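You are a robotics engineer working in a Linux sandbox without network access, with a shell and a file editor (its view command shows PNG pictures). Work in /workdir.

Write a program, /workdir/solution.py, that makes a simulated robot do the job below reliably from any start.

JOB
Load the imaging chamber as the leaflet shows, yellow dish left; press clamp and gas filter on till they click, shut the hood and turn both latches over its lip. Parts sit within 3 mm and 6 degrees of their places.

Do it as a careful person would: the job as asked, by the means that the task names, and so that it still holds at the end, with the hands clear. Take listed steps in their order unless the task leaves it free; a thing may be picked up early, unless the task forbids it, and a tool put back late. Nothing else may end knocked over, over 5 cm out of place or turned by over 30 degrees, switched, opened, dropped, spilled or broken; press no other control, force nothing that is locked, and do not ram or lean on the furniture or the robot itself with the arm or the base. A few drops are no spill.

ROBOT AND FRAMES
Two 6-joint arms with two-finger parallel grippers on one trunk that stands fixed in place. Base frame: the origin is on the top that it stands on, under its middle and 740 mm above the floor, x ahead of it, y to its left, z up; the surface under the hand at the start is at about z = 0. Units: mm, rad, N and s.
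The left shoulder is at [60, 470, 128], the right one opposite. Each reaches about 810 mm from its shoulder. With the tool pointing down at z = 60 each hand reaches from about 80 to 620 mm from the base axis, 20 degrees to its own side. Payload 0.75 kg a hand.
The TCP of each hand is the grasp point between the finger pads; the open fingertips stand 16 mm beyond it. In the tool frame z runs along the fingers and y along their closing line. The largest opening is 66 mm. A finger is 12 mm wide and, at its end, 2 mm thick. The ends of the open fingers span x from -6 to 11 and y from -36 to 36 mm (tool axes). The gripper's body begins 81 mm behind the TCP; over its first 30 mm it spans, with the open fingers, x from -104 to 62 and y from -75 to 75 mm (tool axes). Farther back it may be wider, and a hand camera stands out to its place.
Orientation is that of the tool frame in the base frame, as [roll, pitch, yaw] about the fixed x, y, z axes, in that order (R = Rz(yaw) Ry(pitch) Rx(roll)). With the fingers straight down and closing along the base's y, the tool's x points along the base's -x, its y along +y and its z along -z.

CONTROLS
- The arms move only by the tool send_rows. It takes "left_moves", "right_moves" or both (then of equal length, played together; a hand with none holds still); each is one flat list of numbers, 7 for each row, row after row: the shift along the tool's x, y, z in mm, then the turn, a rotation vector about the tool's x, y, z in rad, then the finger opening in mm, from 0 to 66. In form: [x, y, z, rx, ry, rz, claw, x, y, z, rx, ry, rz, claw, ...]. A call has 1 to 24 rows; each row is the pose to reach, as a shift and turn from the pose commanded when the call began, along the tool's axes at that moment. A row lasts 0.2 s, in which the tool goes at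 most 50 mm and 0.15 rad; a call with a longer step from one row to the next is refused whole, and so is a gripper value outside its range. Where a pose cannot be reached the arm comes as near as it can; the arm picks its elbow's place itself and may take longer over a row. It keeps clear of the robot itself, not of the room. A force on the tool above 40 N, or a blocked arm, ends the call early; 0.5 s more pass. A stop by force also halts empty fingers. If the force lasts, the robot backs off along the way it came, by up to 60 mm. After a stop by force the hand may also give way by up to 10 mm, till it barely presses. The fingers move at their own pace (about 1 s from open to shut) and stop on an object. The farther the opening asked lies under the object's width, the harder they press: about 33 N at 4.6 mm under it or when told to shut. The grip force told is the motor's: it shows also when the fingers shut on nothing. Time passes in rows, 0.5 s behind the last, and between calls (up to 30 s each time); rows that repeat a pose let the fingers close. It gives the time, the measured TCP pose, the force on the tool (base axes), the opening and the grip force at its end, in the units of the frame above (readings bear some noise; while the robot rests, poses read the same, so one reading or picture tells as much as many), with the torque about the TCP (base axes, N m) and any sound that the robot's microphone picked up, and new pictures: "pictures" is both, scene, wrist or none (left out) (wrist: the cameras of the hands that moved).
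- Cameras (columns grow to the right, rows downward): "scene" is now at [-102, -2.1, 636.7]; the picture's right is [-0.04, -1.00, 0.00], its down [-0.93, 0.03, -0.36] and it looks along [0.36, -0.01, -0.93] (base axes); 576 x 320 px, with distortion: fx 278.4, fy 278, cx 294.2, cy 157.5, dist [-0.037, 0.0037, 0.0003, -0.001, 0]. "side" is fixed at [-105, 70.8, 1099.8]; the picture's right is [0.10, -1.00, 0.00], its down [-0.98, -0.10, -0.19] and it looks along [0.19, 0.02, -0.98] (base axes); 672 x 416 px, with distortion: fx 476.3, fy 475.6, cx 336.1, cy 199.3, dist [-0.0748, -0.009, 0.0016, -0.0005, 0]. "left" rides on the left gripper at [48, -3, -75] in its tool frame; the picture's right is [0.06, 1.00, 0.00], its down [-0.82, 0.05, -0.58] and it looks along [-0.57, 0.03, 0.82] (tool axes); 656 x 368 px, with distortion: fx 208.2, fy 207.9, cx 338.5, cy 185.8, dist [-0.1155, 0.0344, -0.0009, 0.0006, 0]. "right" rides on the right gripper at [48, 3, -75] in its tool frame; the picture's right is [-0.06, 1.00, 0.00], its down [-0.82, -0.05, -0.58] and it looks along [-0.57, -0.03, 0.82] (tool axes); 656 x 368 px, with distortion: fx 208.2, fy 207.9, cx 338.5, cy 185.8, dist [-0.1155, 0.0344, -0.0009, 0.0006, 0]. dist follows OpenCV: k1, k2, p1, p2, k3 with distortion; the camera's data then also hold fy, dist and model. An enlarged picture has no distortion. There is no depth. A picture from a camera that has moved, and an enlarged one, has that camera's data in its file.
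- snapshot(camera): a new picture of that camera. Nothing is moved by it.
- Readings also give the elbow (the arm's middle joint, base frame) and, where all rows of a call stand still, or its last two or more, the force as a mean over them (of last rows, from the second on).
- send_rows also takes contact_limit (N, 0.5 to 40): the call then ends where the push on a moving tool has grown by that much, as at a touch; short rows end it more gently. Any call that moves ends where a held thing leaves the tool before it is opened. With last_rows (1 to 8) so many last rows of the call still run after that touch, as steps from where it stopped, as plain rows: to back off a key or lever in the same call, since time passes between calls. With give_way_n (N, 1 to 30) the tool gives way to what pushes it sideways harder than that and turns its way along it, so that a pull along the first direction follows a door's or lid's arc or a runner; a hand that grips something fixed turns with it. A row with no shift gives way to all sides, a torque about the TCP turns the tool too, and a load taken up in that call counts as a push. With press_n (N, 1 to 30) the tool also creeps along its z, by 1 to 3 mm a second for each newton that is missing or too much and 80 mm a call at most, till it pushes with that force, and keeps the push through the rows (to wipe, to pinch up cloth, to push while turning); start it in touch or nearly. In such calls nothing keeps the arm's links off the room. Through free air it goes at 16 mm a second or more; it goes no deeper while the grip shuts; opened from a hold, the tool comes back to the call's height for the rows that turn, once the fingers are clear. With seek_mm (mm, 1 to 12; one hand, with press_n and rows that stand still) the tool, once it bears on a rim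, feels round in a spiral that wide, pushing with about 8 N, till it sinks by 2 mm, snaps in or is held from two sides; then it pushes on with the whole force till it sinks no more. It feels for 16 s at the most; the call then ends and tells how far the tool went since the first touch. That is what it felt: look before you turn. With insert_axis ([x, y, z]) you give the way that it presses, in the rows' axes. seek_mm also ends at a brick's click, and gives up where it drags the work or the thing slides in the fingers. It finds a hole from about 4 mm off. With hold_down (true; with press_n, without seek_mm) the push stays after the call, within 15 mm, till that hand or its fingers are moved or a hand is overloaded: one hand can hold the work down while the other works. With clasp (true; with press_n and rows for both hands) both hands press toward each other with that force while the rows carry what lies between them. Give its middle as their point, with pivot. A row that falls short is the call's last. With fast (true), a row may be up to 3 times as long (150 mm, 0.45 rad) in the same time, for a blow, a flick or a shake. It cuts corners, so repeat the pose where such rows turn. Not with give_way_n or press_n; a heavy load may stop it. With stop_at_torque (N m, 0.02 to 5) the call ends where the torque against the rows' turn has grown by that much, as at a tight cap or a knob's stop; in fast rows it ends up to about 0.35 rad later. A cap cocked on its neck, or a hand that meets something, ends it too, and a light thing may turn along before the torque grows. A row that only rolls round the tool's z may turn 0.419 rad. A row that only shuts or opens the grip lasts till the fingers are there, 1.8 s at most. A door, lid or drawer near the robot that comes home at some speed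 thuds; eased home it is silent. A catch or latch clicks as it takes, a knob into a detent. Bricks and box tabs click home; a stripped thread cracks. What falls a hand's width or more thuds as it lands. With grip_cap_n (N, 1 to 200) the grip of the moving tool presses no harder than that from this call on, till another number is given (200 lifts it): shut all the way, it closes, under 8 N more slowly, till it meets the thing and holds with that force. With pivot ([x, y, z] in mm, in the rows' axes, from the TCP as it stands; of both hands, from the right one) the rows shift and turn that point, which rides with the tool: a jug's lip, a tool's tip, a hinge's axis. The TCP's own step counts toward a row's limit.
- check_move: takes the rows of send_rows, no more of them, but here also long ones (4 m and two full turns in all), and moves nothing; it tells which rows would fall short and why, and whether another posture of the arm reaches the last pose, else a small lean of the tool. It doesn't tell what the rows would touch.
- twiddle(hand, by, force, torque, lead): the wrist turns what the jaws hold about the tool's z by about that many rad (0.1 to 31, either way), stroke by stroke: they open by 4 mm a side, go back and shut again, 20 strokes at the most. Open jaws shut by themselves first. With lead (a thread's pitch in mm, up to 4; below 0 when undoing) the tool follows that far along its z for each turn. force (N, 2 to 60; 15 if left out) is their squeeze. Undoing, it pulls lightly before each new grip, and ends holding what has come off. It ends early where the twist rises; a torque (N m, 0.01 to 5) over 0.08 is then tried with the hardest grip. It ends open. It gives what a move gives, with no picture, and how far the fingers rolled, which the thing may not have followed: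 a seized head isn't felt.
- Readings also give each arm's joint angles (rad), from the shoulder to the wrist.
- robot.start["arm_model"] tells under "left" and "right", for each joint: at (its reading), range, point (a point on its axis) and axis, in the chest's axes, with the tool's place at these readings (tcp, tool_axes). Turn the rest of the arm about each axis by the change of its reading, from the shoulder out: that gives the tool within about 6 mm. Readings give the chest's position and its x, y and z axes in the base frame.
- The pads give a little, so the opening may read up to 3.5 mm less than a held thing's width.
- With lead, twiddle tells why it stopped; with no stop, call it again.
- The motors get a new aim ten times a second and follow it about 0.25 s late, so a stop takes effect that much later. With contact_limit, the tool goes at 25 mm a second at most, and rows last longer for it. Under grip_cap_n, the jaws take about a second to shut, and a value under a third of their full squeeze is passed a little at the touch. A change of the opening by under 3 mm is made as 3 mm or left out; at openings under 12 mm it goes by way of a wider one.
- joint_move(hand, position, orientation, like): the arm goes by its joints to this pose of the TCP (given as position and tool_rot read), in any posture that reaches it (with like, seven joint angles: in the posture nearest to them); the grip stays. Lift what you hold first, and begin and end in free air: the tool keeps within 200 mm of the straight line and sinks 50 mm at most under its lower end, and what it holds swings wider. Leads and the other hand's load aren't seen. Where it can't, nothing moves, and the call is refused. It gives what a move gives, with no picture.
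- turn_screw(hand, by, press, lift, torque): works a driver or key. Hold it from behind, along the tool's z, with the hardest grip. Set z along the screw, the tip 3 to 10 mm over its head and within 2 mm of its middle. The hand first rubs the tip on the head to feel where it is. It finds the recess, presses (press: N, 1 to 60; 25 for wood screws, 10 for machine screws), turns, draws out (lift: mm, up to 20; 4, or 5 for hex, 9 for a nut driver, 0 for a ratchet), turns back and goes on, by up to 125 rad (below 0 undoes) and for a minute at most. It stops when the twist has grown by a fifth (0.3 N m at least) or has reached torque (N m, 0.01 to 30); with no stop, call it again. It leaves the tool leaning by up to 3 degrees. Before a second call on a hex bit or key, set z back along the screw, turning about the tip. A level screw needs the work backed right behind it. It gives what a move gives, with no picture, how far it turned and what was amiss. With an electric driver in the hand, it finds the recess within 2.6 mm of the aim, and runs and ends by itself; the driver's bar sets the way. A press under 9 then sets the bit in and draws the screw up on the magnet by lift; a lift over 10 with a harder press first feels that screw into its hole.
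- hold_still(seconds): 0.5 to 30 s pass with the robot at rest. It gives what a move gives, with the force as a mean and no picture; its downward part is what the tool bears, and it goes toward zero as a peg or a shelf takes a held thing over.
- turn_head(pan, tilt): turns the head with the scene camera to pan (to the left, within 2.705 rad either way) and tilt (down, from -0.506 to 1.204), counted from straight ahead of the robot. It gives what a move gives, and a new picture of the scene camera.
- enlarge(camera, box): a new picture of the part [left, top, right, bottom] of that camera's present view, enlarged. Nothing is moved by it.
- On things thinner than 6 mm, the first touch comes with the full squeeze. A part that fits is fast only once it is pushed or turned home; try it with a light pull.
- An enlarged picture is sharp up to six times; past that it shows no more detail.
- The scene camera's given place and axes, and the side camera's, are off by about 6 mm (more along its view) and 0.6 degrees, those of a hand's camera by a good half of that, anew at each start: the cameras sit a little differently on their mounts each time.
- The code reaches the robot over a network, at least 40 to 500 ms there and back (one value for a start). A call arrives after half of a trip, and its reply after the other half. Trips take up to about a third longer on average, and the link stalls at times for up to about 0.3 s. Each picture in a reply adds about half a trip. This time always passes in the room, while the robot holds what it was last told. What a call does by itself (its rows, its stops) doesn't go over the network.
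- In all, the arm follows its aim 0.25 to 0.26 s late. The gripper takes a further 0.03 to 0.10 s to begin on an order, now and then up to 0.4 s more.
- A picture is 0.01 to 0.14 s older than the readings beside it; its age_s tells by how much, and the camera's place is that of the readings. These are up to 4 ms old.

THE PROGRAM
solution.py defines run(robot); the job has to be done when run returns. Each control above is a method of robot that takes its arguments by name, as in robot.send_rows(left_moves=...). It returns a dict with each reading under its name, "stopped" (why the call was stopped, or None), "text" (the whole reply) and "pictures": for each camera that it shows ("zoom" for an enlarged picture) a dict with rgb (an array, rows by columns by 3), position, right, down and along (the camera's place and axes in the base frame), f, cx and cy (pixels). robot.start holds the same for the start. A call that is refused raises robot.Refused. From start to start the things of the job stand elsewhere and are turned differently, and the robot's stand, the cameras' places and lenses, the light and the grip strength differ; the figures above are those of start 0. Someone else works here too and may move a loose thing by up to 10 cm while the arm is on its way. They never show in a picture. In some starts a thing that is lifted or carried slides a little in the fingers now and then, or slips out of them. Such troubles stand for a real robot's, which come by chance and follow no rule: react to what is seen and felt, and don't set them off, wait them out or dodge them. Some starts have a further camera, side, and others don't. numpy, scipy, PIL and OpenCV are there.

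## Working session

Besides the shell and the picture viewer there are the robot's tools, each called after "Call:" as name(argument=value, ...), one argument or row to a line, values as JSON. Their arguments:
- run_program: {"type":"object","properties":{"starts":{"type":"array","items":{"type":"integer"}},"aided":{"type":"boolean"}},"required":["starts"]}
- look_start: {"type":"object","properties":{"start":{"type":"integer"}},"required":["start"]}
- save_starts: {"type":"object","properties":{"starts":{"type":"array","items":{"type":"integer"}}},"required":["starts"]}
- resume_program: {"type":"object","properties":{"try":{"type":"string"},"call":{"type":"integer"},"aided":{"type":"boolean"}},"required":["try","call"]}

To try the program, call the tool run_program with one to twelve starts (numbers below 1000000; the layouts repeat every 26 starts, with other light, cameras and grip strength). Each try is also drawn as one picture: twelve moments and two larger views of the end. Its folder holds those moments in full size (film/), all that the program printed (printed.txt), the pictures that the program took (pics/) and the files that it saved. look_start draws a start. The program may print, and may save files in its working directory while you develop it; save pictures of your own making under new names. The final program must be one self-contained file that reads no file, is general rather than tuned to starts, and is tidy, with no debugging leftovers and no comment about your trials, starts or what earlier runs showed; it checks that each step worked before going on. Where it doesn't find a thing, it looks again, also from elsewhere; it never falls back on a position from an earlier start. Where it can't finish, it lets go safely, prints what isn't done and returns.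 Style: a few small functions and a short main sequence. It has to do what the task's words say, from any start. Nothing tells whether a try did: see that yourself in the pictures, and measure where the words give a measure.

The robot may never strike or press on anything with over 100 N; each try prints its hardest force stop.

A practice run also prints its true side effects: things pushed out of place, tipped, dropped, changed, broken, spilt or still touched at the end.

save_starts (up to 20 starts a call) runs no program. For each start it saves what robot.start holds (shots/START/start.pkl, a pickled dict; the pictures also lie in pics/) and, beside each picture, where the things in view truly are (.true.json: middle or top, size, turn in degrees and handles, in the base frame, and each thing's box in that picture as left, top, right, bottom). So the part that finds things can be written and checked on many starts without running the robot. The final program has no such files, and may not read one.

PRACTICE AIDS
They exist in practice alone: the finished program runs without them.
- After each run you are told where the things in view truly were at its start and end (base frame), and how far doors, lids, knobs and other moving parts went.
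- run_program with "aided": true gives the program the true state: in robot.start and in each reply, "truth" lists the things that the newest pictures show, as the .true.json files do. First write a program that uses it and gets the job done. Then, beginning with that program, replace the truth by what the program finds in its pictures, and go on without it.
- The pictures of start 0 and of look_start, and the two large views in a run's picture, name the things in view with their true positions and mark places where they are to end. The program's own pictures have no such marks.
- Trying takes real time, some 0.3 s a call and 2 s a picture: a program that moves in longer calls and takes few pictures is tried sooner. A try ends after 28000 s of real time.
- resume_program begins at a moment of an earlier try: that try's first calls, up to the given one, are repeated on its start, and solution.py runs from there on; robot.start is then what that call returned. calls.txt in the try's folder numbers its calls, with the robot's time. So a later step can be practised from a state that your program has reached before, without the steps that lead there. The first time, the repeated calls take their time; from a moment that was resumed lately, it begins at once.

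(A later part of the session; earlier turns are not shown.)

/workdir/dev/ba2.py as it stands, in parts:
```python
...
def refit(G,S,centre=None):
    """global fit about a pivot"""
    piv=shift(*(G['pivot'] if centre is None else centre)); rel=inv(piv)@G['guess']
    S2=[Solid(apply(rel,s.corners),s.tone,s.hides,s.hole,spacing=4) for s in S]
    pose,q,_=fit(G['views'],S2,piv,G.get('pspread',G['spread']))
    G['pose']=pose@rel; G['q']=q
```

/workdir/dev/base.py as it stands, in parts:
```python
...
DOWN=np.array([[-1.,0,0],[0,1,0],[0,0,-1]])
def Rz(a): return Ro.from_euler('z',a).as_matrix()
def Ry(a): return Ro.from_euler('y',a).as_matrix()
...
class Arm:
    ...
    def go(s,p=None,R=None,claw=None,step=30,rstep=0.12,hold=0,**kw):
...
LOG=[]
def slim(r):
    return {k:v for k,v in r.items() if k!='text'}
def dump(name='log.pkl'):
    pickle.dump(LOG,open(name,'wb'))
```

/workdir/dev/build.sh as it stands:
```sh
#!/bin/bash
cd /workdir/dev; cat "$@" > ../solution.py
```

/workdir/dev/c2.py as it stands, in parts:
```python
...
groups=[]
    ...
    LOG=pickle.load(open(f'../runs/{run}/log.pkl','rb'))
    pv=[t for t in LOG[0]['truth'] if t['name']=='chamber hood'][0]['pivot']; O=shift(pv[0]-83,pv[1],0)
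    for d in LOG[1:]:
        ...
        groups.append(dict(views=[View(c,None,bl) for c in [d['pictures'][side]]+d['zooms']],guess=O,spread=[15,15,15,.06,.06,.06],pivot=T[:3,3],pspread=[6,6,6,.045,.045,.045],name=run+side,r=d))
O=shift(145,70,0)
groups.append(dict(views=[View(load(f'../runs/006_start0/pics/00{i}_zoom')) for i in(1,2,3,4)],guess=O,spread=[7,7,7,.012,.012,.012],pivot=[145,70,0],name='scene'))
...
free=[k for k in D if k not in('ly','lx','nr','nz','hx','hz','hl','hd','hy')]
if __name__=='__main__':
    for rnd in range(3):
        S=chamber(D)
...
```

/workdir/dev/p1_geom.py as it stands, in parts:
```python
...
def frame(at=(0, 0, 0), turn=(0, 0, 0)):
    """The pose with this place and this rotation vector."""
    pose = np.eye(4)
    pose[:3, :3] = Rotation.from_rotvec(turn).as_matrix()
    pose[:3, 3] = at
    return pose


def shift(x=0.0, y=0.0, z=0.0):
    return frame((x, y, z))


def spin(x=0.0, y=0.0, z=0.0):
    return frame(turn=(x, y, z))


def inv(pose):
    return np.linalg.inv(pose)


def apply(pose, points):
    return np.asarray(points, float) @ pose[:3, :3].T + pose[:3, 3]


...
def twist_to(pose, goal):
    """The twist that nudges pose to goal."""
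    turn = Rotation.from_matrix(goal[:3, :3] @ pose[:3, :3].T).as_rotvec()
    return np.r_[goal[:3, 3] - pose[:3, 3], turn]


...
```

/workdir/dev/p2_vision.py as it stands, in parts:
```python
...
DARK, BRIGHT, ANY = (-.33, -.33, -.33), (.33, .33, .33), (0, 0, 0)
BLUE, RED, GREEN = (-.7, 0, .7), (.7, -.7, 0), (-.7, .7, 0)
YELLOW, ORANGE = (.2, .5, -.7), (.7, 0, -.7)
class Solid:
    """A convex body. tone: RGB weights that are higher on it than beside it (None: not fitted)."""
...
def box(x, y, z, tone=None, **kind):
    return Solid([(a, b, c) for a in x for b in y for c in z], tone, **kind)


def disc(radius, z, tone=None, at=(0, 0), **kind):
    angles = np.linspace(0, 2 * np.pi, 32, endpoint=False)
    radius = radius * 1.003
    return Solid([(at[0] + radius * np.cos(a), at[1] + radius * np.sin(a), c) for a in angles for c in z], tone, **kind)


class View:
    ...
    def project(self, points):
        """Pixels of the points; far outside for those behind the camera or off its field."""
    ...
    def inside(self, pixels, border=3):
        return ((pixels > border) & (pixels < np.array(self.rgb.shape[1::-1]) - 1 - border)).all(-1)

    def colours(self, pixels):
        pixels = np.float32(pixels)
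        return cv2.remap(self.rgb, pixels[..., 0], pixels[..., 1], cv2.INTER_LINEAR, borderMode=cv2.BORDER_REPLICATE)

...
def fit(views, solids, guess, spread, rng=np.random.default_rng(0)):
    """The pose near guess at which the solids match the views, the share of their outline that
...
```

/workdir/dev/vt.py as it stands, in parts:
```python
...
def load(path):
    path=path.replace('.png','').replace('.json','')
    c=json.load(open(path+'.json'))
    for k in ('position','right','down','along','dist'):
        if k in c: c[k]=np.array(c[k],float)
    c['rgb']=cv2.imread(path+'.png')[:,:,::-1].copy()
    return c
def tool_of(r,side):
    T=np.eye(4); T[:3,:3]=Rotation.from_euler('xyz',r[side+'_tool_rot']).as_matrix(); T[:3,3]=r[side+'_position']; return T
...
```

View /workdir/pics/m.png

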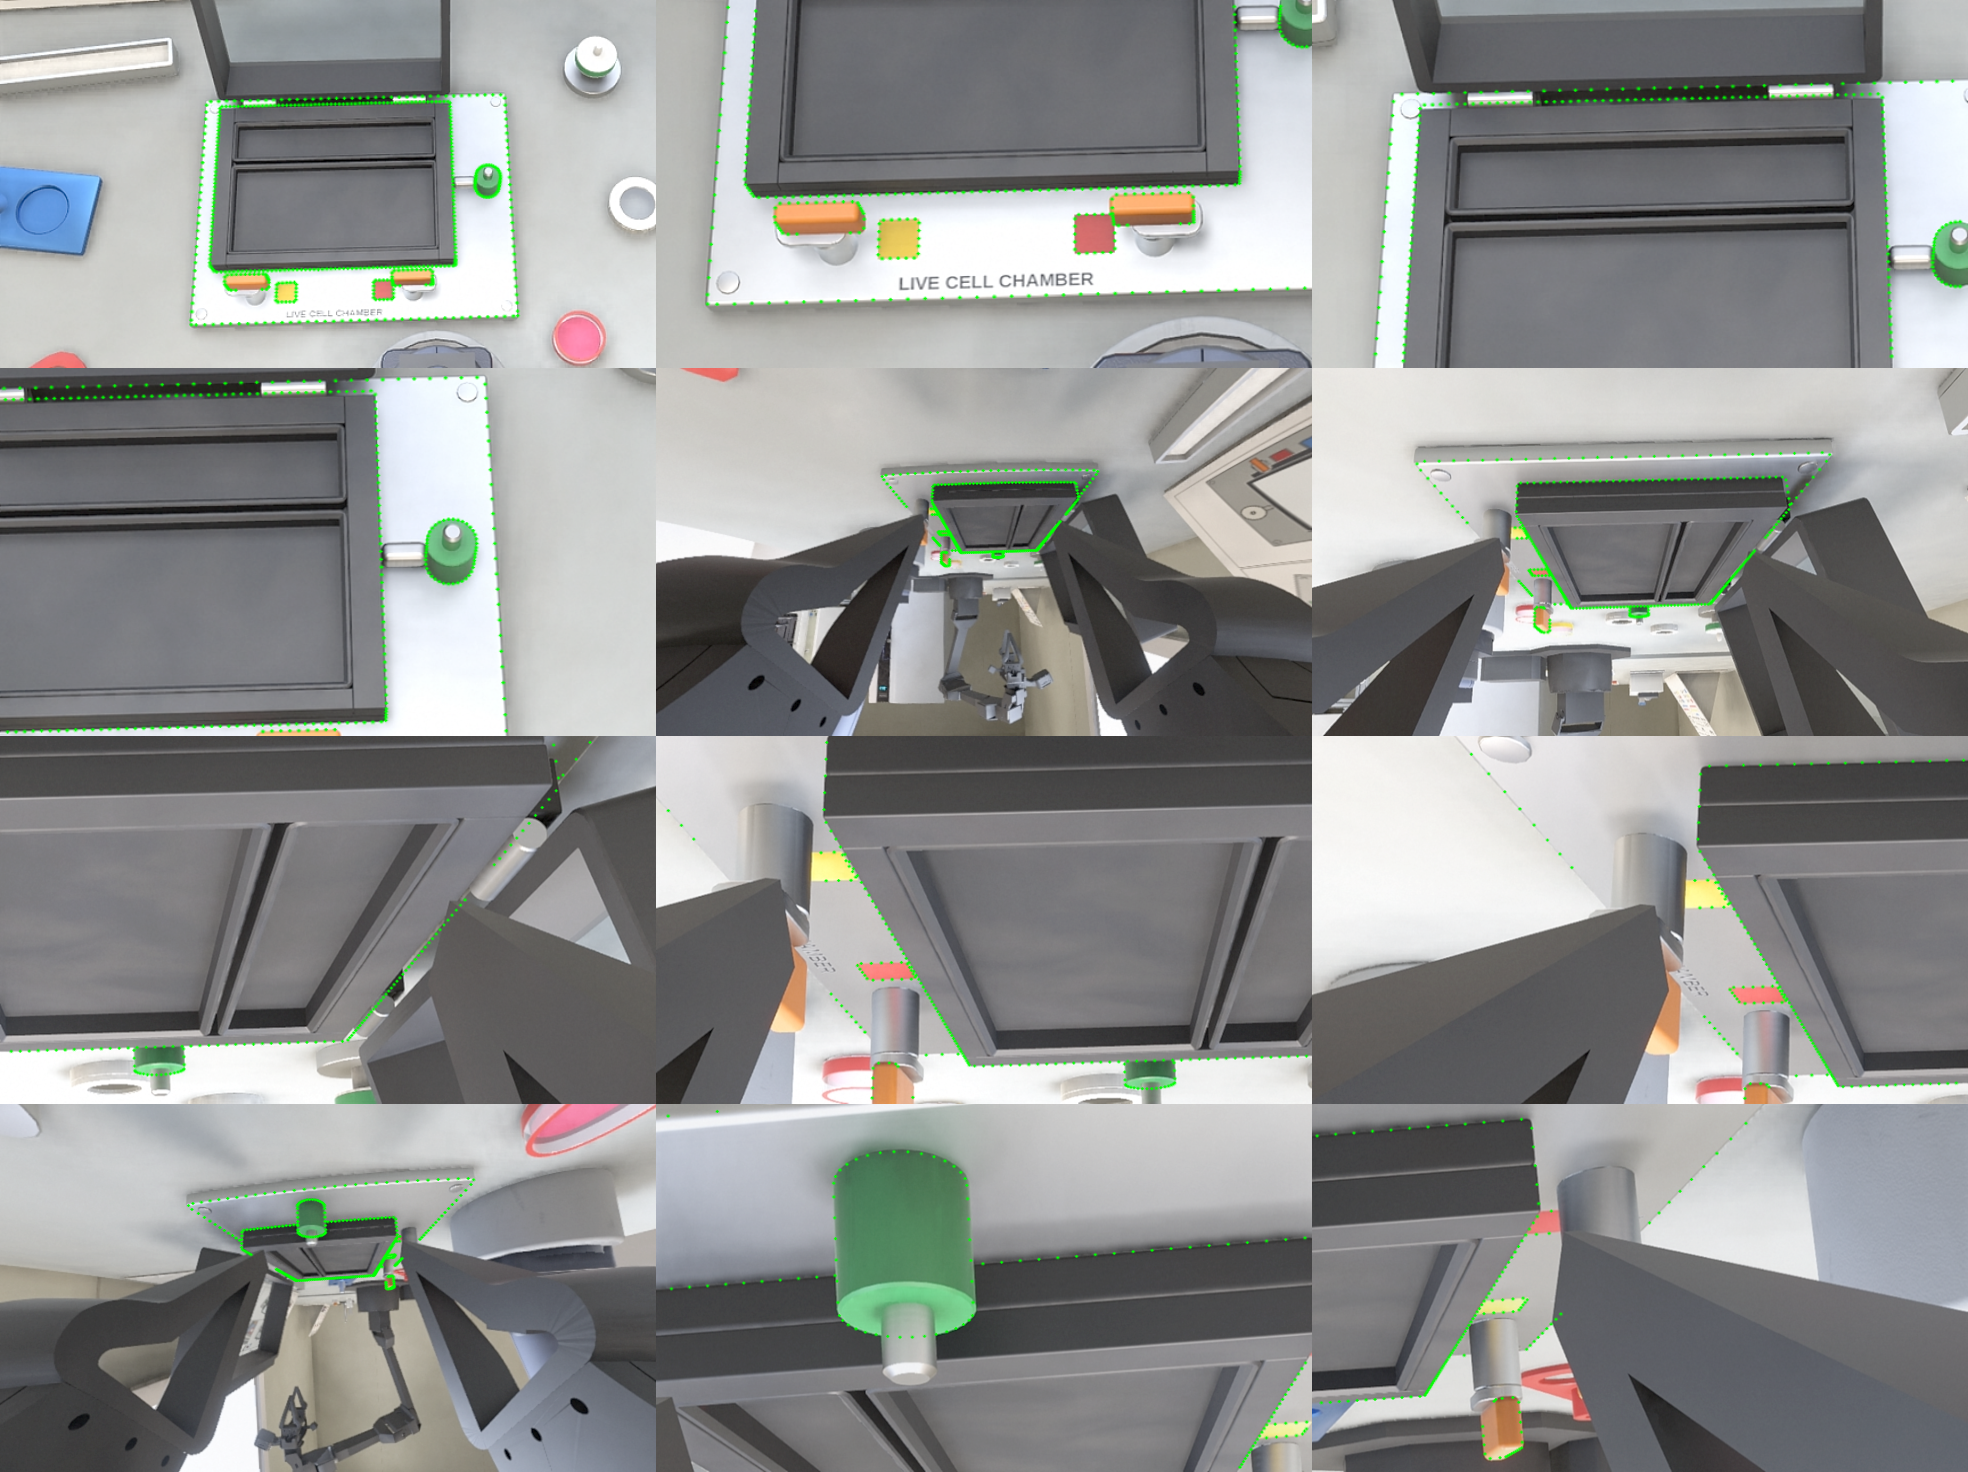

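```bash
cd /workdir/dev; cat > c1.py <<'EOF'
from vt import *
D0=dict(px0=-97,px1=75,py0=-127,py1=99,pz=6,bx=60,by=85,bz=22,sx=-76.3,sy=34,ss=7,gx=0,gy=-110.4,gr=8.9,gz=24,
        lx=-78.3,ly=55,lw=3,l0=-13,l1=13.5,lz0=31.5,lz1=46,hx=63,hz=24,hl=124,hd=33,hy=85)
def chamber(d):
    S=[box((d['px0'],d['px1']),(d['py0'],d['py1']),(d['pz']-.1,d['pz']),ANY,hides=False,spacing=6),
       box((-d['bx'],d['bx']),(-d['by'],d['by']),(d['pz'],d['bz']),DARK),
       box((d['sx']-d['ss'],d['sx']+d['ss']),(d['sy']-d['ss'],d['sy']+d['ss']),(d['pz'],d['pz']+.1),YELLOW,hides=False),
       box((d['sx']-d['ss'],d['sx']+d['ss']),(-d['sy']-d['ss'],-d['sy']+d['ss']),(d['pz'],d['pz']+.1),RED,hides=False),
       disc(d['gr'],(d['pz'],d['gz']),GREEN,(d['gx'],d['gy'])),
       box((d['lx']-d['lw'],d['lx']+d['lw']),(d['ly']+d['l0'],d['ly']+d['l1']),(d['lz0'],d['lz1']),ORANGE),
       box((d['lx']-d['lw'],d['lx']+d['lw']),(-d['ly']-d['l1'],-d['ly']-d['l0']),(d['lz0'],d['lz1']),ORANGE),
       disc(8,(6.5,31),None,(d['lx'],d['ly'])),disc(8,(6.5,31),None,(d['lx'],-d['ly'])),
       box((57,78),(-80,80),(5,26))]
    H=shift(d['hx'],0,d['hz'])@spin(y=np.radians(105))
    S.append(Solid(apply(H,[(a,b,c) for a in(-d['hl'],-4) for b in(-d['hy'],d['hy']) for c in(-1,d['hd'])])))
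    return S
def fingers(w):
    S=[]
    for s in(-1,1):
        S.append(Solid([(x,s*(w/2+t),z) for x,z,T in[(-8,19,3),(10,19,3),(-20,-45,24),(26,-42,24)] for t in(-3,T)]))
        S.append(Solid([(x,s*(w/2+t),z) for x,z,T in[(-20,-45,24),(26,-42,24),(32,-53,24),(22,-62,24),(20,-80,24),(-20,-80,24)] for t in(-3,T)]))
    return S
EOF
sed -i 's/pv\[0\]-83/pv[0]-62.7/; s/O=shift(145,70,0)/O=shift(165.3,70,0)/; s/^D=dict(D0); D.update.*/D=dict(D0)/; s/not in(.ly.,.lx.,/not in("ly","pz",/; s/range(3)/range(2)/' c2.py; time python3 c2.py
cat > c3.py <<'EOF'
from c2 import *
D,poses=pickle.load(open('c2.pkl','rb'))
def ortho(v,pose,x,y,z,s,gamma=.5,step=5):
    X,Y=np.meshgrid(np.arange(x[1],x[0],-1/s),np.arange(y[1],y[0],-1/s),indexing='ij')
    uv=v.project(apply(pose,np.c_[X.ravel(),Y.ravel(),np.full(X.size,z)])).reshape(*X.shape,2)
    im=v.colours(uv); im[~v.inside(uv)]=0
    im=(255*(im/255)**gamma).astype(np.uint8)[:,:,::-1].copy()
    for a in range(-(-x[0]//step)*step,x[1],step):
        r=int(round((x[1]-a)*s)); cv2.line(im,(0,r),(12,r),(0,255,255)); cv2.putText(im,str(a),(14,r+4),0,.35,(0,255,255))
        for b in range(-(-y[0]//step)*step,y[1],step): cv2.circle(im,(int(round((y[1]-b)*s)),r),1,(0,255,255),-1)
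    for b in range(-(-y[0]//step)*step,y[1],step):
        r=int(round((y[1]-b)*s)); cv2.line(im,(r,0),(r,12),(0,255,255)); cv2.putText(im,str(b),(r-8,24),0,.35,(0,255,255))
    return im
if __name__=='__main__':
    G=groups[-3]; P=poses[-3]; print(apply(inv(P),G['views'][0].pose[:3,3]))
    a=ortho(G['views'][3],P,(-65,65),(-120,-55),22,9)
    G=groups[-2]; P=poses[-2]; print(apply(inv(P),G['views'][0].pose[:3,3]))
    b=ortho(G['views'][2],P,(-65,65),(30,95),22,9)
    c=ortho(G['views'][3],P,(-65,65),(30,95),22,9)
    cv2.imwrite('../pics/m.png',np.hstack([a,b,c]))
EOF
python3 c3.py
```

```text
q 0.931 px0=-96.74(0.51) px1=74.62(0.39) py0=-127.03(0.66) py1=98.74(0.52) bx=59.75(0.31) by=84.60(0.44) bz=21.74(0.09) sx=-75.94(0.40) sy=33.90(0.18) ss=6.88(0.04) gx=0.02(0.04) gy=-109.85(0.58) gr=8.79(0.05) gz=23.60(0.10) lx=-78.00(0.41) lw=3.09(0.02) l0=-13.35(0.22) l1=13.19(0.36) lz0=31.23(0.14) lz1=45.59(0.21)
q 0.932 px0=-96.62(0.51) px1=74.55(0.39) py0=-126.89(0.66) py1=98.63(0.52) bx=59.69(0.31) by=84.50(0.44) bz=21.73(0.09) sx=-75.86(0.40) sy=33.86(0.18) ss=6.87(0.04) gx=0.03(0.04) gy=-109.72(0.57) gr=8.78(0.05) gz=23.57(0.10) lx=-77.93(0.41) lw=3.10(0.02) l0=-13.40(0.22) l1=13.10(0.36) lz0=31.21(0.14) lz1=45.54(0.21)
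[-266.01  -65.19  638.15]
[-13.79 236.39 104.53]
real	0m49.650s
user	1m11.571s
sys	0m1.013s
```

View /workdir/pics/m.png

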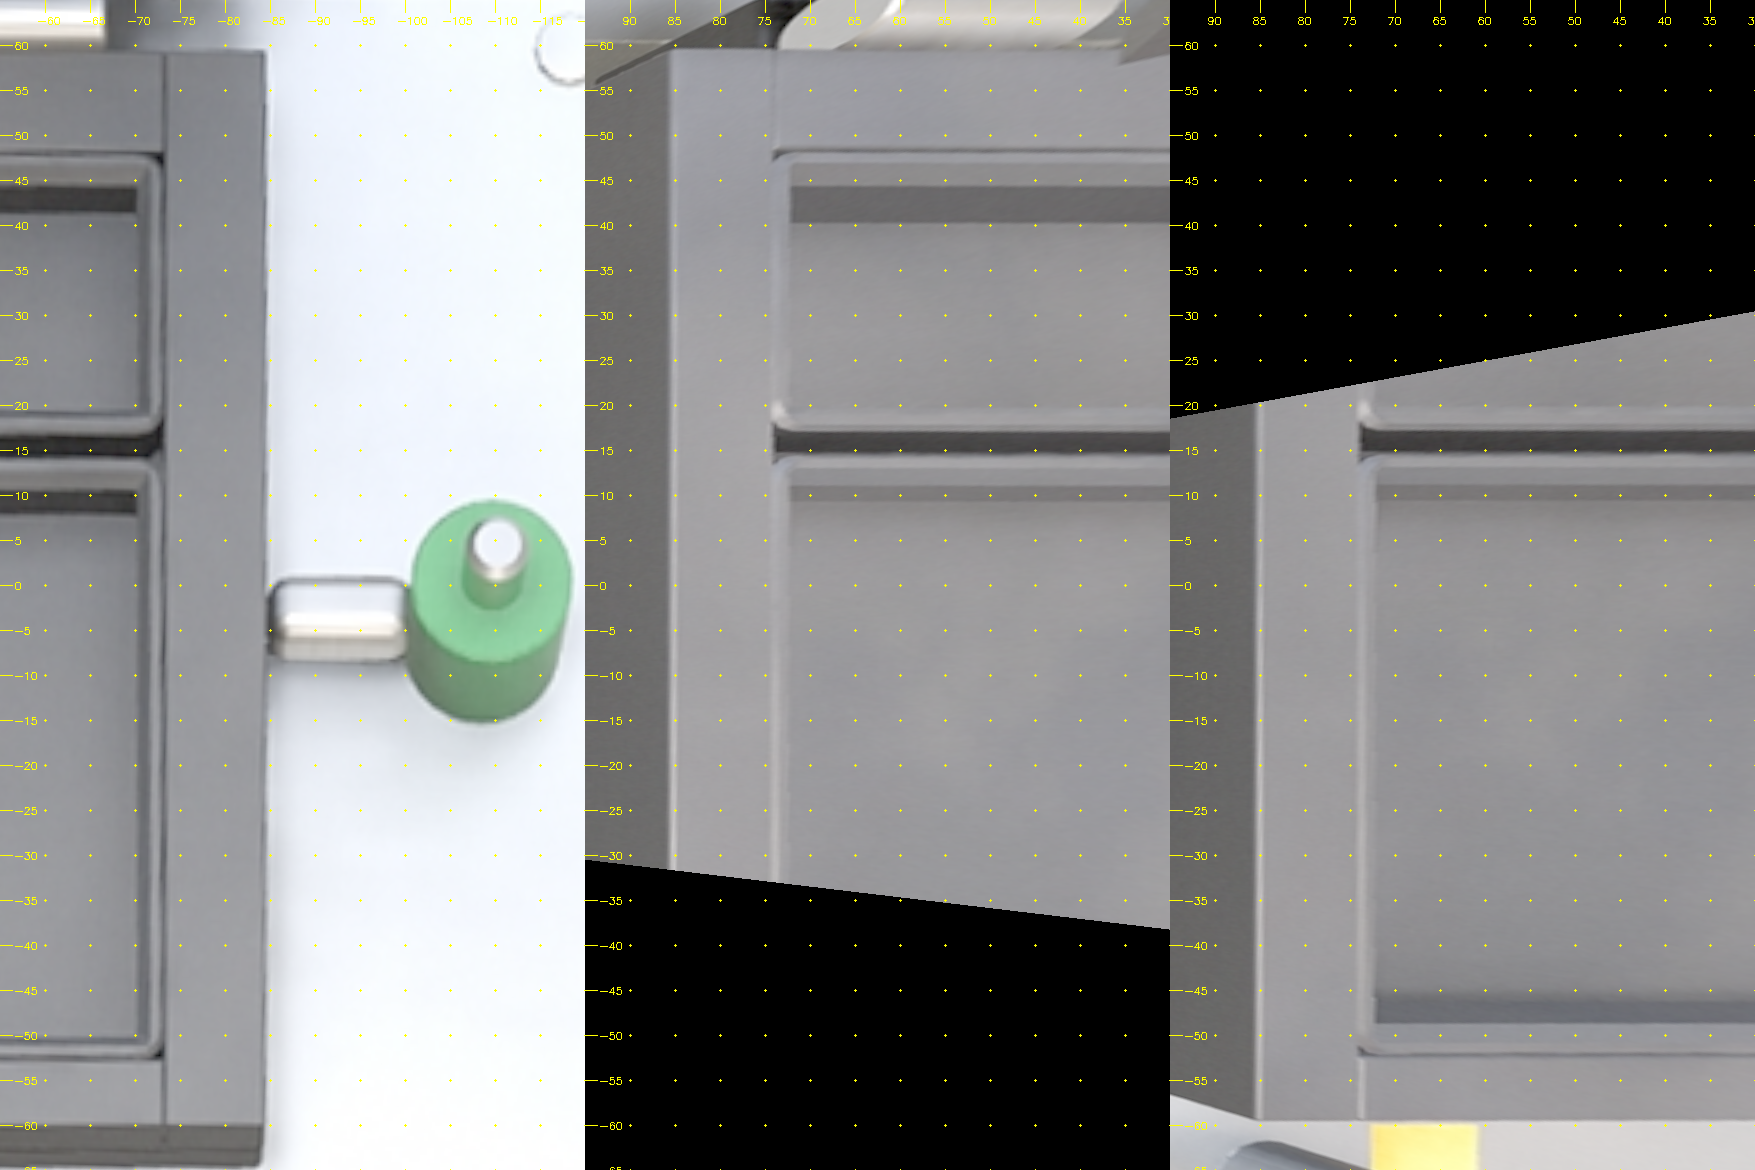

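```bash
cd /workdir/dev; sed -i 's/^D0=dict.*/D0=dict(px0=-96.9,px1=74.8,py0=-127.2,py1=98.9,pz=6,bx=59.85,by=84.8,bz=21.8,sx=-76,sy=34,ss=6.9,gx=0,gy=-110,gr=8.8,gz=23.7,/; s/lx=-78.3,ly=55,lw=3,l0=-13,l1=13.5,lz0=31.5,lz1=46/lx=-78,ly=55,lw=3.1,l0=-13.3,l1=13.3,lz0=31.3,lz1=45.7/' c1.py; sed -i 's/pv\[0\]-62.7/pv[0]-63/; s/shift(165.3/shift(165/' c2.py
cat > a1.py <<'EOF'
from c2 import *
S=chamber(D0); out=[]
for G in groups[:-3]:
    refit(G,S)
    pose,q,info=fit(G['views'],S,G['pose'],[3,3,3,.02,.02,.02])
    cam=G['guess']@inv(pose)@G['views'][0].pose
    out.append(dict(name=G['name'],cam=cam,read=G['views'][0].pose,q=q,info=info,O=G['guess'],r={k:v for k,v in G['r'].items() if k not in('pictures','zooms','truth')}))
pickle.dump(out,open('a1.pkl','wb'))
EOF
python3 a1.py
cat > a2.py <<'EOF'
from vt import *
from scipy.optimize import least_squares
out=pickle.load(open('a1.pkl','rb'))
def chain(model,q,chest):
    T=shift(*chest); ax=[];pts=[]
    for a,p,d in zip(model['axis'],model['point'],np.array(q)-model['at']):
        a=np.array(a); ax.append(T[:3,:3]@a); pts.append(apply(T,p))
        T=T@shift(*p)@frame(turn=a*d)@shift(*-np.array(p))
    E=np.eye(4); E[:3,:3]=Rotation.from_matrix(np.array(model['tool_axes']).T).as_matrix(); E[:3,3]=model['tcp']
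    return T@E,np.array(ax),np.array(pts)
if __name__=='__main__':
  for name in sorted({o['name'] for o in out}):
    st=pickle.load(open('../shots/%s/start.pkl'%name[9],'rb')); side=name[10:]
    rows=[o for o in out if o['name']==name]
    A=[];b=[];W=[];extra=[]
    for o in rows:
        T=tool_of(o['r'],side); F,ax,pts=chain(st['arm_model'][side],o['r'][side+'_joint angles'],st['chest position'])
        Ttrue=o['cam']@inv(o['read'])@T
        e=twist_to(T,Ttrue); p=T[:3,3]
        J=np.array([np.r_[np.cross(a,p-c),a] for a,c in zip(ax,pts)]).T[:,[0,1,3,4,5,6]]
        Rm=T[:3,:3]; M=np.block([[Rm,np.zeros((3,3))],[np.zeros((3,3)),Rm]])
        print(name,p,e[:3],np.degrees(e[3:]),'| dq',np.degrees(np.linalg.solve(J,e)),'q %.2f'%o['q'],'fk',np.round(np.abs(twist_to(F,T)[:3]).max(),1),np.array(o['r'][side+'_wrist_force']))
        A.append(np.c_[J,M]); b.append(e)
    w=np.array([1,1,1,150,150,150.]); A=np.array(A); b=np.array(b)
    pr=np.r_[[1/.03]*6,[1/3]*3,[1/.007]*3]*.5
    x=np.linalg.lstsq(np.vstack([(A*w[:,None]).reshape(-1,12),np.diag(pr)]),np.r_[(b*w).ravel(),np.zeros(12)],rcond=None)[0]
    print('offsets',np.degrees(x[:6]),'mount',x[6:9],np.degrees(x[9:]))
    res=b-A@x
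    for r in res: print('     res',r[:3],np.degrees(r[3:]))
EOF
python3 a2.py
```

```text
009_start0left [148.2 169.9 132.1] [-1.91 -1.54  1.35] [-2.22 -2.15 -2.71] | dq [ 1.06 -1.52  1.53 -1.09 -2.73 -1.44] q 0.92 fk 0.4 [ 1.2 -0.4  6. ]
009_start0left [146.9 113.7 126. ] [-1.58 -2.57  1.71] [-2.16 -1.57 -3.05] | dq [ 0.77 -1.2   1.28 -0.86 -2.54 -2.03] q 0.93 fk 0.3 [-3.3 10.6 -3.1]
009_start0left [146.9  75.9  57.9] [-2.2  -3.08  1.81] [-2.24 -1.14 -3.13] | dq [ 0.74 -1.17  1.38 -0.8  -2.67 -1.98] q 0.95 fk 0.5 [-1.7 12.   0.3]
009_start0left [146.3 121.2  55.2] [-1.97 -3.59  1.31] [-2.07 -1.06 -3.31] | dq [ 0.77 -0.96  1.04 -0.72 -2.38 -2.12] q 0.96 fk 0.5 [  2.8 -13.8  -2.6]
009_start0left [126.4  73.7 111.6] [-6.35 -2.51  1.74] [-1.61 -1.62 -3.13] | dq [ 1.59 -1.01  1.18 -1.46 -2.04 -0.91] q 0.91 fk 0.7 [-0.5  5.3 -5.4]
009_start0left [126.8  72.9 116.4] [-9.44 -4.47  1.52] [-1.11 -0.58 -3.3 ] | dq [ 1.63 -0.46  0.4  -0.58 -1.32 -1.28] q 0.90 fk 0.4 [-0.5  9.9 -0.6]
009_start0left [137.7  69.4  71.7] [-9.71 -5.46  1.16] [-0.79 -0.51 -3.33] | dq [ 1.63 -0.15  0.03 -0.52 -0.96 -1.33] q 0.96 fk 0.2 [ 0.3 -2.   4.8]
009_start0left [136.2 170.7  96.2] [-4.89 -2.31  0.33] [-1.97 -1.6  -2.99] | dq [ 1.56 -1.2   1.53 -1.35 -2.64 -0.58] q 0.90 fk 0.3 [  2.  -12.1   0.3]
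009_start0left [146.5 240.3  99.5] [0.   0.58 0.03] [-1.78 -3.4  -1.86] | dq [ 1.08 -1.87  1.76 -0.84 -3.05 -1.61] q 0.98 fk 0.3 [ 3.5 -6.9  3.3]
009_start0left [203.3 272.6 119.2] [ 2.21  1.81 -1.96] [-1.64 -3.2  -1.89] | dq [-0.46 -1.52  1.73  0.36 -2.63 -3.78] q 0.92 fk 0.4 [-6.2  4.2 -3.6]
009_start0left [ 66.8 270.   99.9] [-5.43 -5.14 -2.78] [-2.39 -0.8  -3.13] | dq [ 2.13 -0.24  1.4  -2.03 -3.33  0.75] q 0.90 fk 0.3 [2.4 0.3 0.6]
offsets [ 0.89 -0.74  0.42 -0.36 -1.94 -1.96] mount [3.78 0.39 1.52] [-0.63 -0.25  0.08]
     res [-0.26  0.13  0.65] [ 0.03 -0.07  0.08]
     res [ 1.3  -0.72  0.4 ] [ 0.17  0.12 -0.08]
     res [ 1.35 -0.7   0.05] [0.13 0.22 0.01]
     res [ 0.85 -1.35  0.04] [ 0.28  0.32 -0.14]
     res [0.16 0.07 0.05] [ 0.24 -0.27 -0.01]
     res [-1.05  0.86  0.35] [ 0.15  0.08 -0.06]
     res [-1.15  0.4  -0.22] [ 0.46  0.16 -0.06]
     res [-0.49  0.1  -0.52] [-0.11  0.05  0.12]
     res [-1.31  1.23  0.62] [-0.11 -0.2   0.05]
     res [-0.84  2.01  0.11] [-0.28  0.09  0.06]
     res [-0.28 -3.34 -2.08] [-0.57  0.24  0.07]
009_start0right [145.7 -33.6 110. ] [-2.71  0.97 -1.37] [-0.37 -0.03 -1.88] | dq [ 0.75  0.28 -0.19 -1.11  0.1   3.2 ] q 0.97 fk 0.2 [ -1.6 -11.   -0.2]
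009_start0right [146.3  28.1 110.2] [-2.5   0.95 -1.54] [-0.34  0.02 -1.9 ] | dq [ 0.61  0.3  -0.24 -0.95  0.13  2.92] q 0.97 fk 1.1 [ -1.9 -13.7  -1.2]
009_start0right [146.7  44.8  61.5] [-2.61  1.62 -1.57] [-0.46 -0.05 -1.75] | dq [ 0.62  0.51 -0.62 -1.07  0.43  2.94] q 0.93 fk 0.6 [ -2.7 -12.3   1.8]
009_start0right [146.9  96.5  61.7] [-2.46  1.18 -1.14] [-0.85 -0.01 -1.74] | dq [ 0.55  0.71 -1.22 -1.01  1.23  2.75] q 1.00 fk 0.3 [ -2.3 -17.   -1.5]
009_start0right [144.2   9.8  52.6] [-2.18  1.39 -2.  ] [-0.41 -0.82 -2.03] | dq [ 0.63  0.51 -0.48 -0.9   0.24  2.96] q 0.89 fk 0.5 [ 2.2 16.2 -2.8]
009_start0right [143.6   6.5  97.6] [-2.1   1.31 -1.91] [-0.34 -0.78 -2.03] | dq [ 0.59  0.43 -0.35 -0.79  0.13  2.8 ] q 0.92 fk 0.5 [ 1.1  0.3 -7. ]
009_start0right [125.8 -31.9  95.3] [-0.83  2.63 -1.42] [ 0.22  0.03 -1.8 ] | dq [ 0.28  0.53 -0.46 -0.36 -0.05  2.26] q 0.90 fk 0.3 [ 2.  14.4 -0.3]
009_start0right [124.2 -32.7 100.4] [-2.63 -0.17 -1.81] [-0.56 -0.34 -1.9 ] | dq [ 0.73  0.15  0.06 -1.02 -0.03  3.05] q 0.99 fk 0.2 [-2.  -9.2 -1.7]
009_start0right [ 144.3 -101.4   97.8] [-2.74  1.09 -1.68] [-0.46  0.73 -1.53] | dq [ 0.72  0.37 -0.21 -1.06  0.06  3.21] q 0.91 fk 0.5 [ 2.3  9.7 -1. ]
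009_start0right [ 241.8 -181.9  100.9] [-3.51  1.01 -2.36] [-0.95  0.17 -1.38] | dq [ 1.09 -0.04  0.31 -1.   -0.61  2.96] q 0.80 fk 0.5 [-7.  -4.8 -2.6]
009_start0right [  85.7 -180.2  100.5] [-2.59  4.   -2.02] [ 0.16  0.19 -1.75] | dq [ 1.16  1.14 -0.46 -1.61 -0.32  4.1 ] q 0.86 fk 0.3 [ 1.5 10.  -1.7]
offsets [ 0.2  -0.1  -0.02 -0.68  0.05  2.21] mount [-0.95  2.77  2.77] [0.03 0.35 0.13]
     res [-0.22 -0.54  0.31] [ 0.03 -0.06 -0.09]
     res [ 0.09 -0.61  0.01] [ 0.05 -0.01 -0.05]
     res [ 0.15 -0.02 -0.05] [-0.08 -0.08  0.04]
     res [ 0.3  -0.52  0.28] [-0.47 -0.02  0.12]
     res [ 0.04  0.54 -0.18] [-0.01 -0.12 -0.11]
     res [ 0.04  0.59 -0.08] [ 0.06 -0.04 -0.04]
     res [ 0.13 -0.21  0.07] [0.26 0.12 0.06]
     res [ 0.04 -0.17  0.13] [-0.03  0.02 -0.04]
     res [ 0.26 -0.84 -0.1 ] [-0.01  0.21 -0.02]
     res [-0.09  1.13 -0.1 ] [ 0.07 -0.06  0.24]
     res [-1.01  1.09 -0.65] [ 0.14 -0.19 -0.11]
009_start1left [143.9 125.3 128.9] [-0.13 -4.89 -1.52] [ 0.2  -1.79 -0.54] | dq [ 1.29  0.79 -0.6  -2.2  -0.52  1.54] q 0.92 fk 0.4 [-2.7 10.  -2.7]
009_start1left [145.7  64.3 130.1] [ 0.09 -5.31 -1.49] [ 0.21 -1.77 -0.6 ] | dq [ 1.01  0.92 -0.97 -1.94 -0.12  0.97] q 0.93 fk 0.4 [-1.8 12.  -2.6]
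009_start1left [147.   25.4  59.2] [-0.33 -5.61 -2.06] [ 0.08 -1.68 -0.72] | dq [ 0.91  0.97 -1.16 -1.8  -0.03  0.9 ] q 0.92 fk 0.6 [-2.9 12.8  0.7]
009_start1left [146.   70.9  53. ] [-0.07 -6.21 -1.74] [ 0.33 -1.6  -0.99] | dq [ 0.99  1.15 -1.4  -1.84  0.25  0.88] q 0.95 fk 0.6 [  2.9 -15.2  -2.8]
009_start1left [127.6  23.9 117. ] [ 0.82 -5.45 -1.17] [ 0.17 -1.71 -0.55] | dq [ 0.74  1.05 -1.28 -1.83  0.23  0.67] q 0.92 fk 0.4 [-1.9 10.8 -3. ]
009_start1left [126.7  22.6 119.3] [ 1.2  -3.86 -0.36] [-0.3  -1.63 -0.59] | dq [ 0.59  0.47 -0.48 -1.67 -0.35  0.47] q 0.87 fk 0.2 [-0.8 12.  -1.5]
009_start1left [135.3  19.   73.3] [ 0.8  -4.54 -0.85] [-0.09 -1.54 -0.78] | dq [ 0.61  0.72 -0.82 -1.65 -0.07  0.45] q 0.90 fk 0.3 [-0.2 -2.8  4.2]
009_start1left [136.  119.8  95.1] [ 0.39 -5.77 -1.53] [-0.24 -1.41 -0.77] | dq [ 0.84  0.87 -0.59 -1.74 -0.7   0.94] q 0.86 fk 0.5 [  1.1 -10.3  -1.7]
009_start1left [146.2 189.5  98.9] [-1.83 -3.7  -1.7 ] [ 0.32 -1.63 -0.84] | dq [ 1.93  0.58 -0.19 -2.86 -1.32  2.47] q 0.97 fk 0.4 [ 3.6 -9.9  0.6]
009_start1left [201.5 223.2 117.9] [-1.13 -1.45 -3.49] [ 0.92 -1.44 -0.71] | dq [ 1.62  0.18  0.21 -1.9  -1.29  1.36] q 0.91 fk 0.4 [-6.6  5.  -3. ]
009_start1left [ 67.8 218.5  98.9] [ 0.41 -8.19 -2.31] [-1.11 -1.22 -1.05] | dq [ 0.51  1.52 -0.08 -2.37 -2.22  1.25] q 0.94 fk 0.3 [0.8 1.6 1.2]
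offsets [ 0.87 -0.02 -0.24 -1.85 -0.35  0.81] mount [-1.91 -0.82  3.7 ] [-0.12  0.27 -0.03]
     res [-0.05 -0.11  0.24] [ 0.09 -0.    0.12]
     res [ 0.71 -0.67  0.5 ] [ 0.18  0.13 -0.05]
     res [ 0.92 -0.94  0.25] [0.1  0.23 0.04]
     res [ 0.65 -1.56  0.68] [ 0.33  0.25 -0.07]
     res [ 0.49 -0.42  0.36] [ 0.34 -0.02 -0.01]
     res [-0.75  0.08  0.59] [ 0.18 -0.08 -0.06]
     res [-0.84 -0.23  0.16] [ 0.37 -0.07 -0.03]
     res [-0.3  -0.02 -0.33] [-0.12  0.14  0.12]
     res [-0.95  1.18 -0.33] [-0.09 -0.18  0.08]
     res [-0.42  1.16 -0.43] [-0.17  0.09  0.02]
     res [ 0.23 -1.14 -2.74] [-0.46 -0.04 -0.05]
009_start1right [147.5 -79.6 113.5] [  0.67 -15.2   -2.11] [-0.2   3.44 -0.95] | dq [-2.42 -1.82  2.63  4.74  0.5  -3.54] q 0.93 fk 0.3 [-0.4  1.7  5. ]
009_start1right [145.1 -21.6 109.7] [  2.11 -16.06  -2.03] [-0.37  3.57 -0.71] | dq [-2.32 -1.93  3.07  4.76  0.18 -3.5 ] q 0.97 fk 0.2 [ -2.  -11.7  -2. ]
009_start1right [146.5  -2.9  61.1] [  3.66 -16.01  -1.97] [-0.46  3.42 -1.18] | dq [-2.27 -1.75  3.06  4.82  0.01 -3.5 ] q 0.90 fk 0.9 [ -1.8 -10.9   1. ]
009_start1right [145.2  48.7  61.3] [ 4.65 -2.19 -0.27] [-0.51  3.26 -0.83] | dq [-1.78  0.37 -0.69  4.15  1.54 -2.58] q 0.69 fk 0.4 [ -1.7 -13.3  -1.2]
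009_start1right [145.  -38.1  54.1] [  0.16 -16.43   0.89] [-0.66  4.   -0.97] | dq [-2.15 -2.    3.03  4.21  0.34 -2.98] q 0.93 fk 0.9 [ 2.7 14.3 -2.6]
009_start1right [144.2 -42.8 100.7] [ -0.79 -16.38   1.1 ] [-0.47  4.28 -0.42] | dq [-2.17 -2.22  3.19  4.26  0.28 -3.07] q 0.95 fk 0.6 [-0.9  0.4 -6.9]
009_start1right [125.9 -81.   96.4] [ -2.56 -16.64  -3.75] [-0.93  3.56 -1.23] | dq [-1.65 -1.87  2.87  4.22  0.12 -2.29] q 0.91 fk 0.5 [ 2.1 12.4 -1. ]
009_start1right [124.9 -82.5 100.9] [  2.63 -14.63  -0.32] [-0.23  3.89 -0.65] | dq [-2.9  -1.67  2.44  4.84  0.79 -4.25] q 0.94 fk 0.2 [-2.3 -7.6 -2. ]
009_start1right [ 145.6 -151.1   98.9] [  2.03 -11.06  -4.68] [ 0.59  3.03 -1.1 ] | dq [-3.21 -0.99  2.2   6.91  0.4  -6.45] q 0.85 fk 0.3 [ 3.5 10.3  0.1]
009_start1right [ 242.3 -231.5  101.4] [ 3.14 -5.91 -0.37] [ 3.81  2.69 -0.75] | dq [-4.53  0.18  1.28  5.95  1.08 -6.88] q 0.88 fk 0.2 [-6.9 -4.2 -2. ]
009_start1right [  85.  -229.2  103.6] [ -2.01 -15.73  -8.32] [-1.4   2.91 -1.52] | dq [-1.83 -1.99  2.29  4.37  0.81 -2.53] q 0.86 fk 0.3 [1.7 7.5 0.4]
offsets [-1.77 -0.88  0.29  4.22  1.62 -2.38] mount [ 9.37 -1.49  3.87] [-0.18  0.06 -0.18]
     res [-0.35 -1.5   0.72] [-0.12  0.02 -0.09]
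     res [-0.4  -1.94  0.  ] [-0.13  0.07 -0.01]
     res [-0.54 -2.1  -0.32] [-0.14  0.08 -0.05]
     res [-0.55 11.71  0.8 ] [-0.14 -0.2  -0.03]
     res [-0.48 -0.81 -0.56] [-0.28 -0.12  0.05]
     res [-0.41 -0.38 -0.47] [-0.14 -0.09  0.1 ]
     res [ 1.28 -0.86 -0.47] [-0.11 -0.05 -0.03]
     res [-0.46 -2.29  0.27] [-0.16  0.18  0.12]
     res [ 0.75 -0.62  0.05] [0.19 0.16 0.13]
     res [ 2.35 -1.69 -0.96] [0.89 0.36 0.05]
     res [ 0.09 -0.7   0.82] [-0.07  0.04 -0.1 ]
009_start3left [196.7 123.9 128.5] [ 5.63  8.76 -0.  ] [ 0.92  0.69 -0.94] | dq [-1.73 -0.34  0.28  0.79  1.38 -2.89] q 0.93 fk 0.4 [-3.6  8.5 -1.1]
009_start3left [195.8  63.3 131.4] [7.16 8.51 1.34] [ 1.07  0.79 -1.08] | dq [-1.58 -0.3   0.08  0.67  1.57 -2.81] q 0.96 fk 0.7 [-3.5 10.7 -1.9]
009_start3left [195.6  21.3  60. ] [7.41 7.94 3.02] [ 1.15  0.82 -0.96] | dq [-1.34 -0.36 -0.01  0.49  1.71 -2.48] q 0.93 fk 0.6 [-2.4 12.8 -0.3]
009_start3left [194.4  70.6  52.3] [7.16 7.51 2.33] [ 1.19  0.98 -1.05] | dq [-1.49 -0.17 -0.22  0.57  1.81 -2.81] q 0.96 fk 0.4 [  3.5 -13.9  -2.5]
009_start3left [174.8  21.7 115.9] [ 7.03 10.13  1.86] [ 1.29  0.49 -0.97] | dq [-1.29 -0.81  0.8   0.4   1.25 -2.43] q 0.94 fk 0.4 [-1.4  7.5 -4.3]
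009_start3left [176.   21.  120.7] [ 4.59 10.62  2.45] [ 1.52  0.41 -0.77] | dq [-0.87 -1.01  1.06  0.22  1.24 -1.91] q 0.89 fk 0.4 [ 0.1  4.5 -0.4]
009_start3left [186.4  19.5  74.3] [ 4.15 10.1   2.47] [ 1.66  0.27 -0.82] | dq [-0.75 -0.85  0.85  0.09  1.42 -1.84] q 0.87 fk 0.4 [ 0.2 -1.9  3.9]
009_start3left [186.8 118.9  96.3] [ 6.27  9.97 -0.63] [ 0.89  0.77 -0.81] | dq [-1.91 -0.68  0.82  1.23  0.8  -3.37] q 0.92 fk 0.4 [  3.3 -11.4  -0.9]
009_start3left [196.5 191.8  98.2] [ 2.88  7.09 -1.88] [ 0.28  0.9  -1.41] | dq [-2.53  0.12  0.21  2.3   2.05 -4.96] q 0.98 fk 0.1 [ 5.8 -8.  -1.1]
009_start3left [251.2 222.6 120.4] [ 2.68  5.3  -1.25] [-0.02  1.32 -1.4 ] | dq [-1.94  0.86 -0.5   1.08  2.03 -3.28] q 0.93 fk 0.4 [-6.5  5.1 -1.9]
009_start3left [119.  220.3  99.6] [ 8.34  9.51 -4.38] [ 0.88  0.08 -0.65] | dq [-3.29 -0.91  1.31  2.24 -0.11 -5.4 ] q 0.95 fk 0.1 [ 0.9 -8.4  1.3]
offsets [-0.89 -0.43  0.14  0.2   1.57 -1.77] mount [1.28 3.56 0.79] [ 0.37 -0.13  0.1 ]
     res [-0.11  0.24 -0.11] [-0.04 -0.05  0.12]
     res [-0.01 -0.37  0.3 ] [ 0.05 -0.01 -0.09]
     res [-0.86 -0.75  0.96] [ 0.1  -0.1  -0.07]
     res [-0.19 -1.14  0.5 ] [ 0.16 -0.   -0.19]
     res [ 0.02 -0.63  0.48] [ 0.29 -0.05 -0.1 ]
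     res [ 0.32 -0.66  0.9 ] [ 0.37  0.16 -0.06]
     res [-0.24 -1.07  0.95] [ 0.52  0.06 -0.13]
     res [ 0.48 -0.23 -0.64] [-0.18  0.28  0.03]
     res [ 0.08  1.3  -0.74] [-0.16  0.35  0.02]
     res [ 0.91  0.22 -1.42] [-0.13  0.48  0.09]
     res [ 2.09  0.76 -2.19] [-0.41  0.24 -0.01]
009_start3right [196.1 -81.5 114.3] [ 2.82  4.22 -1.95] [ 0.72 -0.46  2.86] | dq [-0.53  0.76 -0.42  1.11 -0.77 -4.1 ] q 0.97 fk 0.3 [-0.6 -4.   2.4]
009_start3right [195.  -22.8 111.9] [ 3.39  4.81 -1.59] [ 0.61 -0.29  2.95] | dq [-0.6   0.9  -0.85  1.18 -0.36 -4.18] q 0.98 fk 0.5 [-2.9 -9.4 -1.8]
009_start3right [198.1  -3.6  62.7] [ 3.43  5.11 -1.33] [ 0.42 -0.46  3.09] | dq [-0.48  0.99 -1.21  0.94  0.01 -4.16] q 0.93 fk 0.4 [ -3.  -10.3   2.4]
009_start3right [196.6  47.3  61.1] [ 3.79  4.87 -0.92] [ 0.14 -0.22  3.11] | dq [-0.57  1.16 -1.77  1.07  0.72 -4.19] q 1.00 fk 0.3 [ -3.1 -13.4  -1.7]
009_start3right [195.9 -38.9  51.7] [ 2.34  4.05 -3.82] [0.71 0.8  3.05] | dq [-0.54  0.82 -0.57  1.03 -0.7  -4.01] q 0.90 fk 0.3 [ 4.3 13.5 -4.8]
009_start3right [195.  -42.4  99.8] [ 2.67  4.15 -3.67] [0.74 0.83 3.15] | dq [-0.58  0.78 -0.51  0.97 -0.74 -4.01] q 0.93 fk 0.4 [ 0.5  3.3 -7.4]
009_start3right [176.8 -80.4  94.7] [ 5.18  1.39 -3.24] [0.56 0.49 3.2 ] | dq [-1.34  0.34  0.24  1.62 -1.37 -5.2 ] q 0.94 fk 0.3 [ 3.5 13.  -0.9]
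009_start3right [173.6 -82.3 100.8] [ 0.72  5.54 -2.36] [0.91 0.05 2.98] | dq [-0.24  0.89 -0.6   1.05 -0.66 -3.81] q 0.97 fk 0.1 [-4.5 -8.7 -2.1]
009_start3right [ 195.5 -149.3   99.5] [ 3.52  4.01 -1.06] [ 0.66 -1.25  2.43] | dq [-0.45  0.9  -0.46  1.36 -0.65 -4.34] q 0.88 fk 0.4 [ 5.3  8.9 -0.6]
009_start3right [ 295.  -230.1  102. ] [ 0.73  5.71 -3.39] [ 1.45 -0.91  2.6 ] | dq [ 0.27  0.85  0.02  1.38 -1.07 -3.72] q 0.87 fk 0.3 [-8.2 -3.6 -1.6]
009_start3right [ 136.5 -228.2  102.2] [ 3.59  4.32 -2.72] [ 0.23 -0.71  2.83] | dq [-1.34  1.26 -0.11  1.66 -1.62 -5.32] q 0.90 fk 0.2 [3.7 5.5 0.8]
offsets [-0.31 -0.41  0.62  0.73 -0.74 -3.5 ] mount [-4.36 -2.72  3.88] [-0.33  0.03 -0.19]
     res [-0.14 -0.4   0.14] [ 0.06 -0.08 -0.08]
     res [0.18 0.09 0.2 ] [-0.03  0.03 -0.04]
     res [-0.1   0.49  0.26] [-0.21 -0.14  0.16]
     res [ 0.07 -0.    0.42] [-0.48  0.07  0.12]
     res [-0.37  0.11 -0.16] [ 0.04 -0.04 -0.04]
     res [0.07 0.14 0.24] [ 0.04 -0.08 -0.02]
     res [ 0.32 -0.37 -0.12] [0.14 0.23 0.06]
     res [0.06 0.31 0.33] [ 0.11  0.03 -0.  ]
     res [-0.07 -0.53  0.14] [ 0.05  0.04 -0.03]
     res [ 0.16 -0.16 -1.72] [0.38 0.29 0.03]
     res [-0.12  0.6   0.04] [-0.07 -0.09 -0.07]
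```

```bash
cd /workdir/dev; cat > e1.py <<'EOF'
def run(robot):
    L=Arm(robot,'left'); R=Arm(robot,'right')
    T={t['name']:t for t in robot.start['truth']}
    pv=T['chamber hood']['pivot']; O=np.array([pv[0]-83,pv[1],0.])
    LOG.append(slim(robot.start))
    h=np.pi/2
    R.go([200,-260,200]); L.go([200,300,260])
    R.go([100,-280,130],Rz(2.2)@Ry(0.3)@DOWN)
    L.go([100,280,150],Rz(-2.2)@Ry(0.3)@DOWN)
    for A in (L,R):
        for w in (66,45,25,12):
            r=A.go(claw=w,hold=6,pictures='wrist')
            d=slim(r); d['side']=A.side; d['kind']='finger'
            d['zooms']=[robot.enlarge(camera=A.side,box=[220,100,460,235])['pictures']['zoom']]
            LOG.append(d)
        A.go(claw=66,hold=3)
    R.go([150,-150,150],Rz(h)@DOWN)
    p=O+[0,-60,70]
    R.go(p,Rz(h)@Ry(-.2)@DOWN,hold=3)
    for ax in range(3):
        for k in [0,1,2,3,4,5,6,5,4,3,2,1,0,-1,-2,-3,-2,-1,0]:
            q=p.copy(); q[ax]+=k
            r=R.go(q,pictures='wrist' if k%3==0 else 'none') if k%3==0 else R.go(q)
            d=slim(r); d['side']='right'; d['kind']='step'; d['cmd']=q; d['zooms']=[]; LOG.append(d)
            print(ax,k,R.pos-p,R.force,r['t'])
    for i in range(3):
        r=robot.hold_still(seconds=2); print(np.array(r['right_position'])-p)
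    dump()
EOF
./build.sh base.py e1.py
```

```text
(no output)
```

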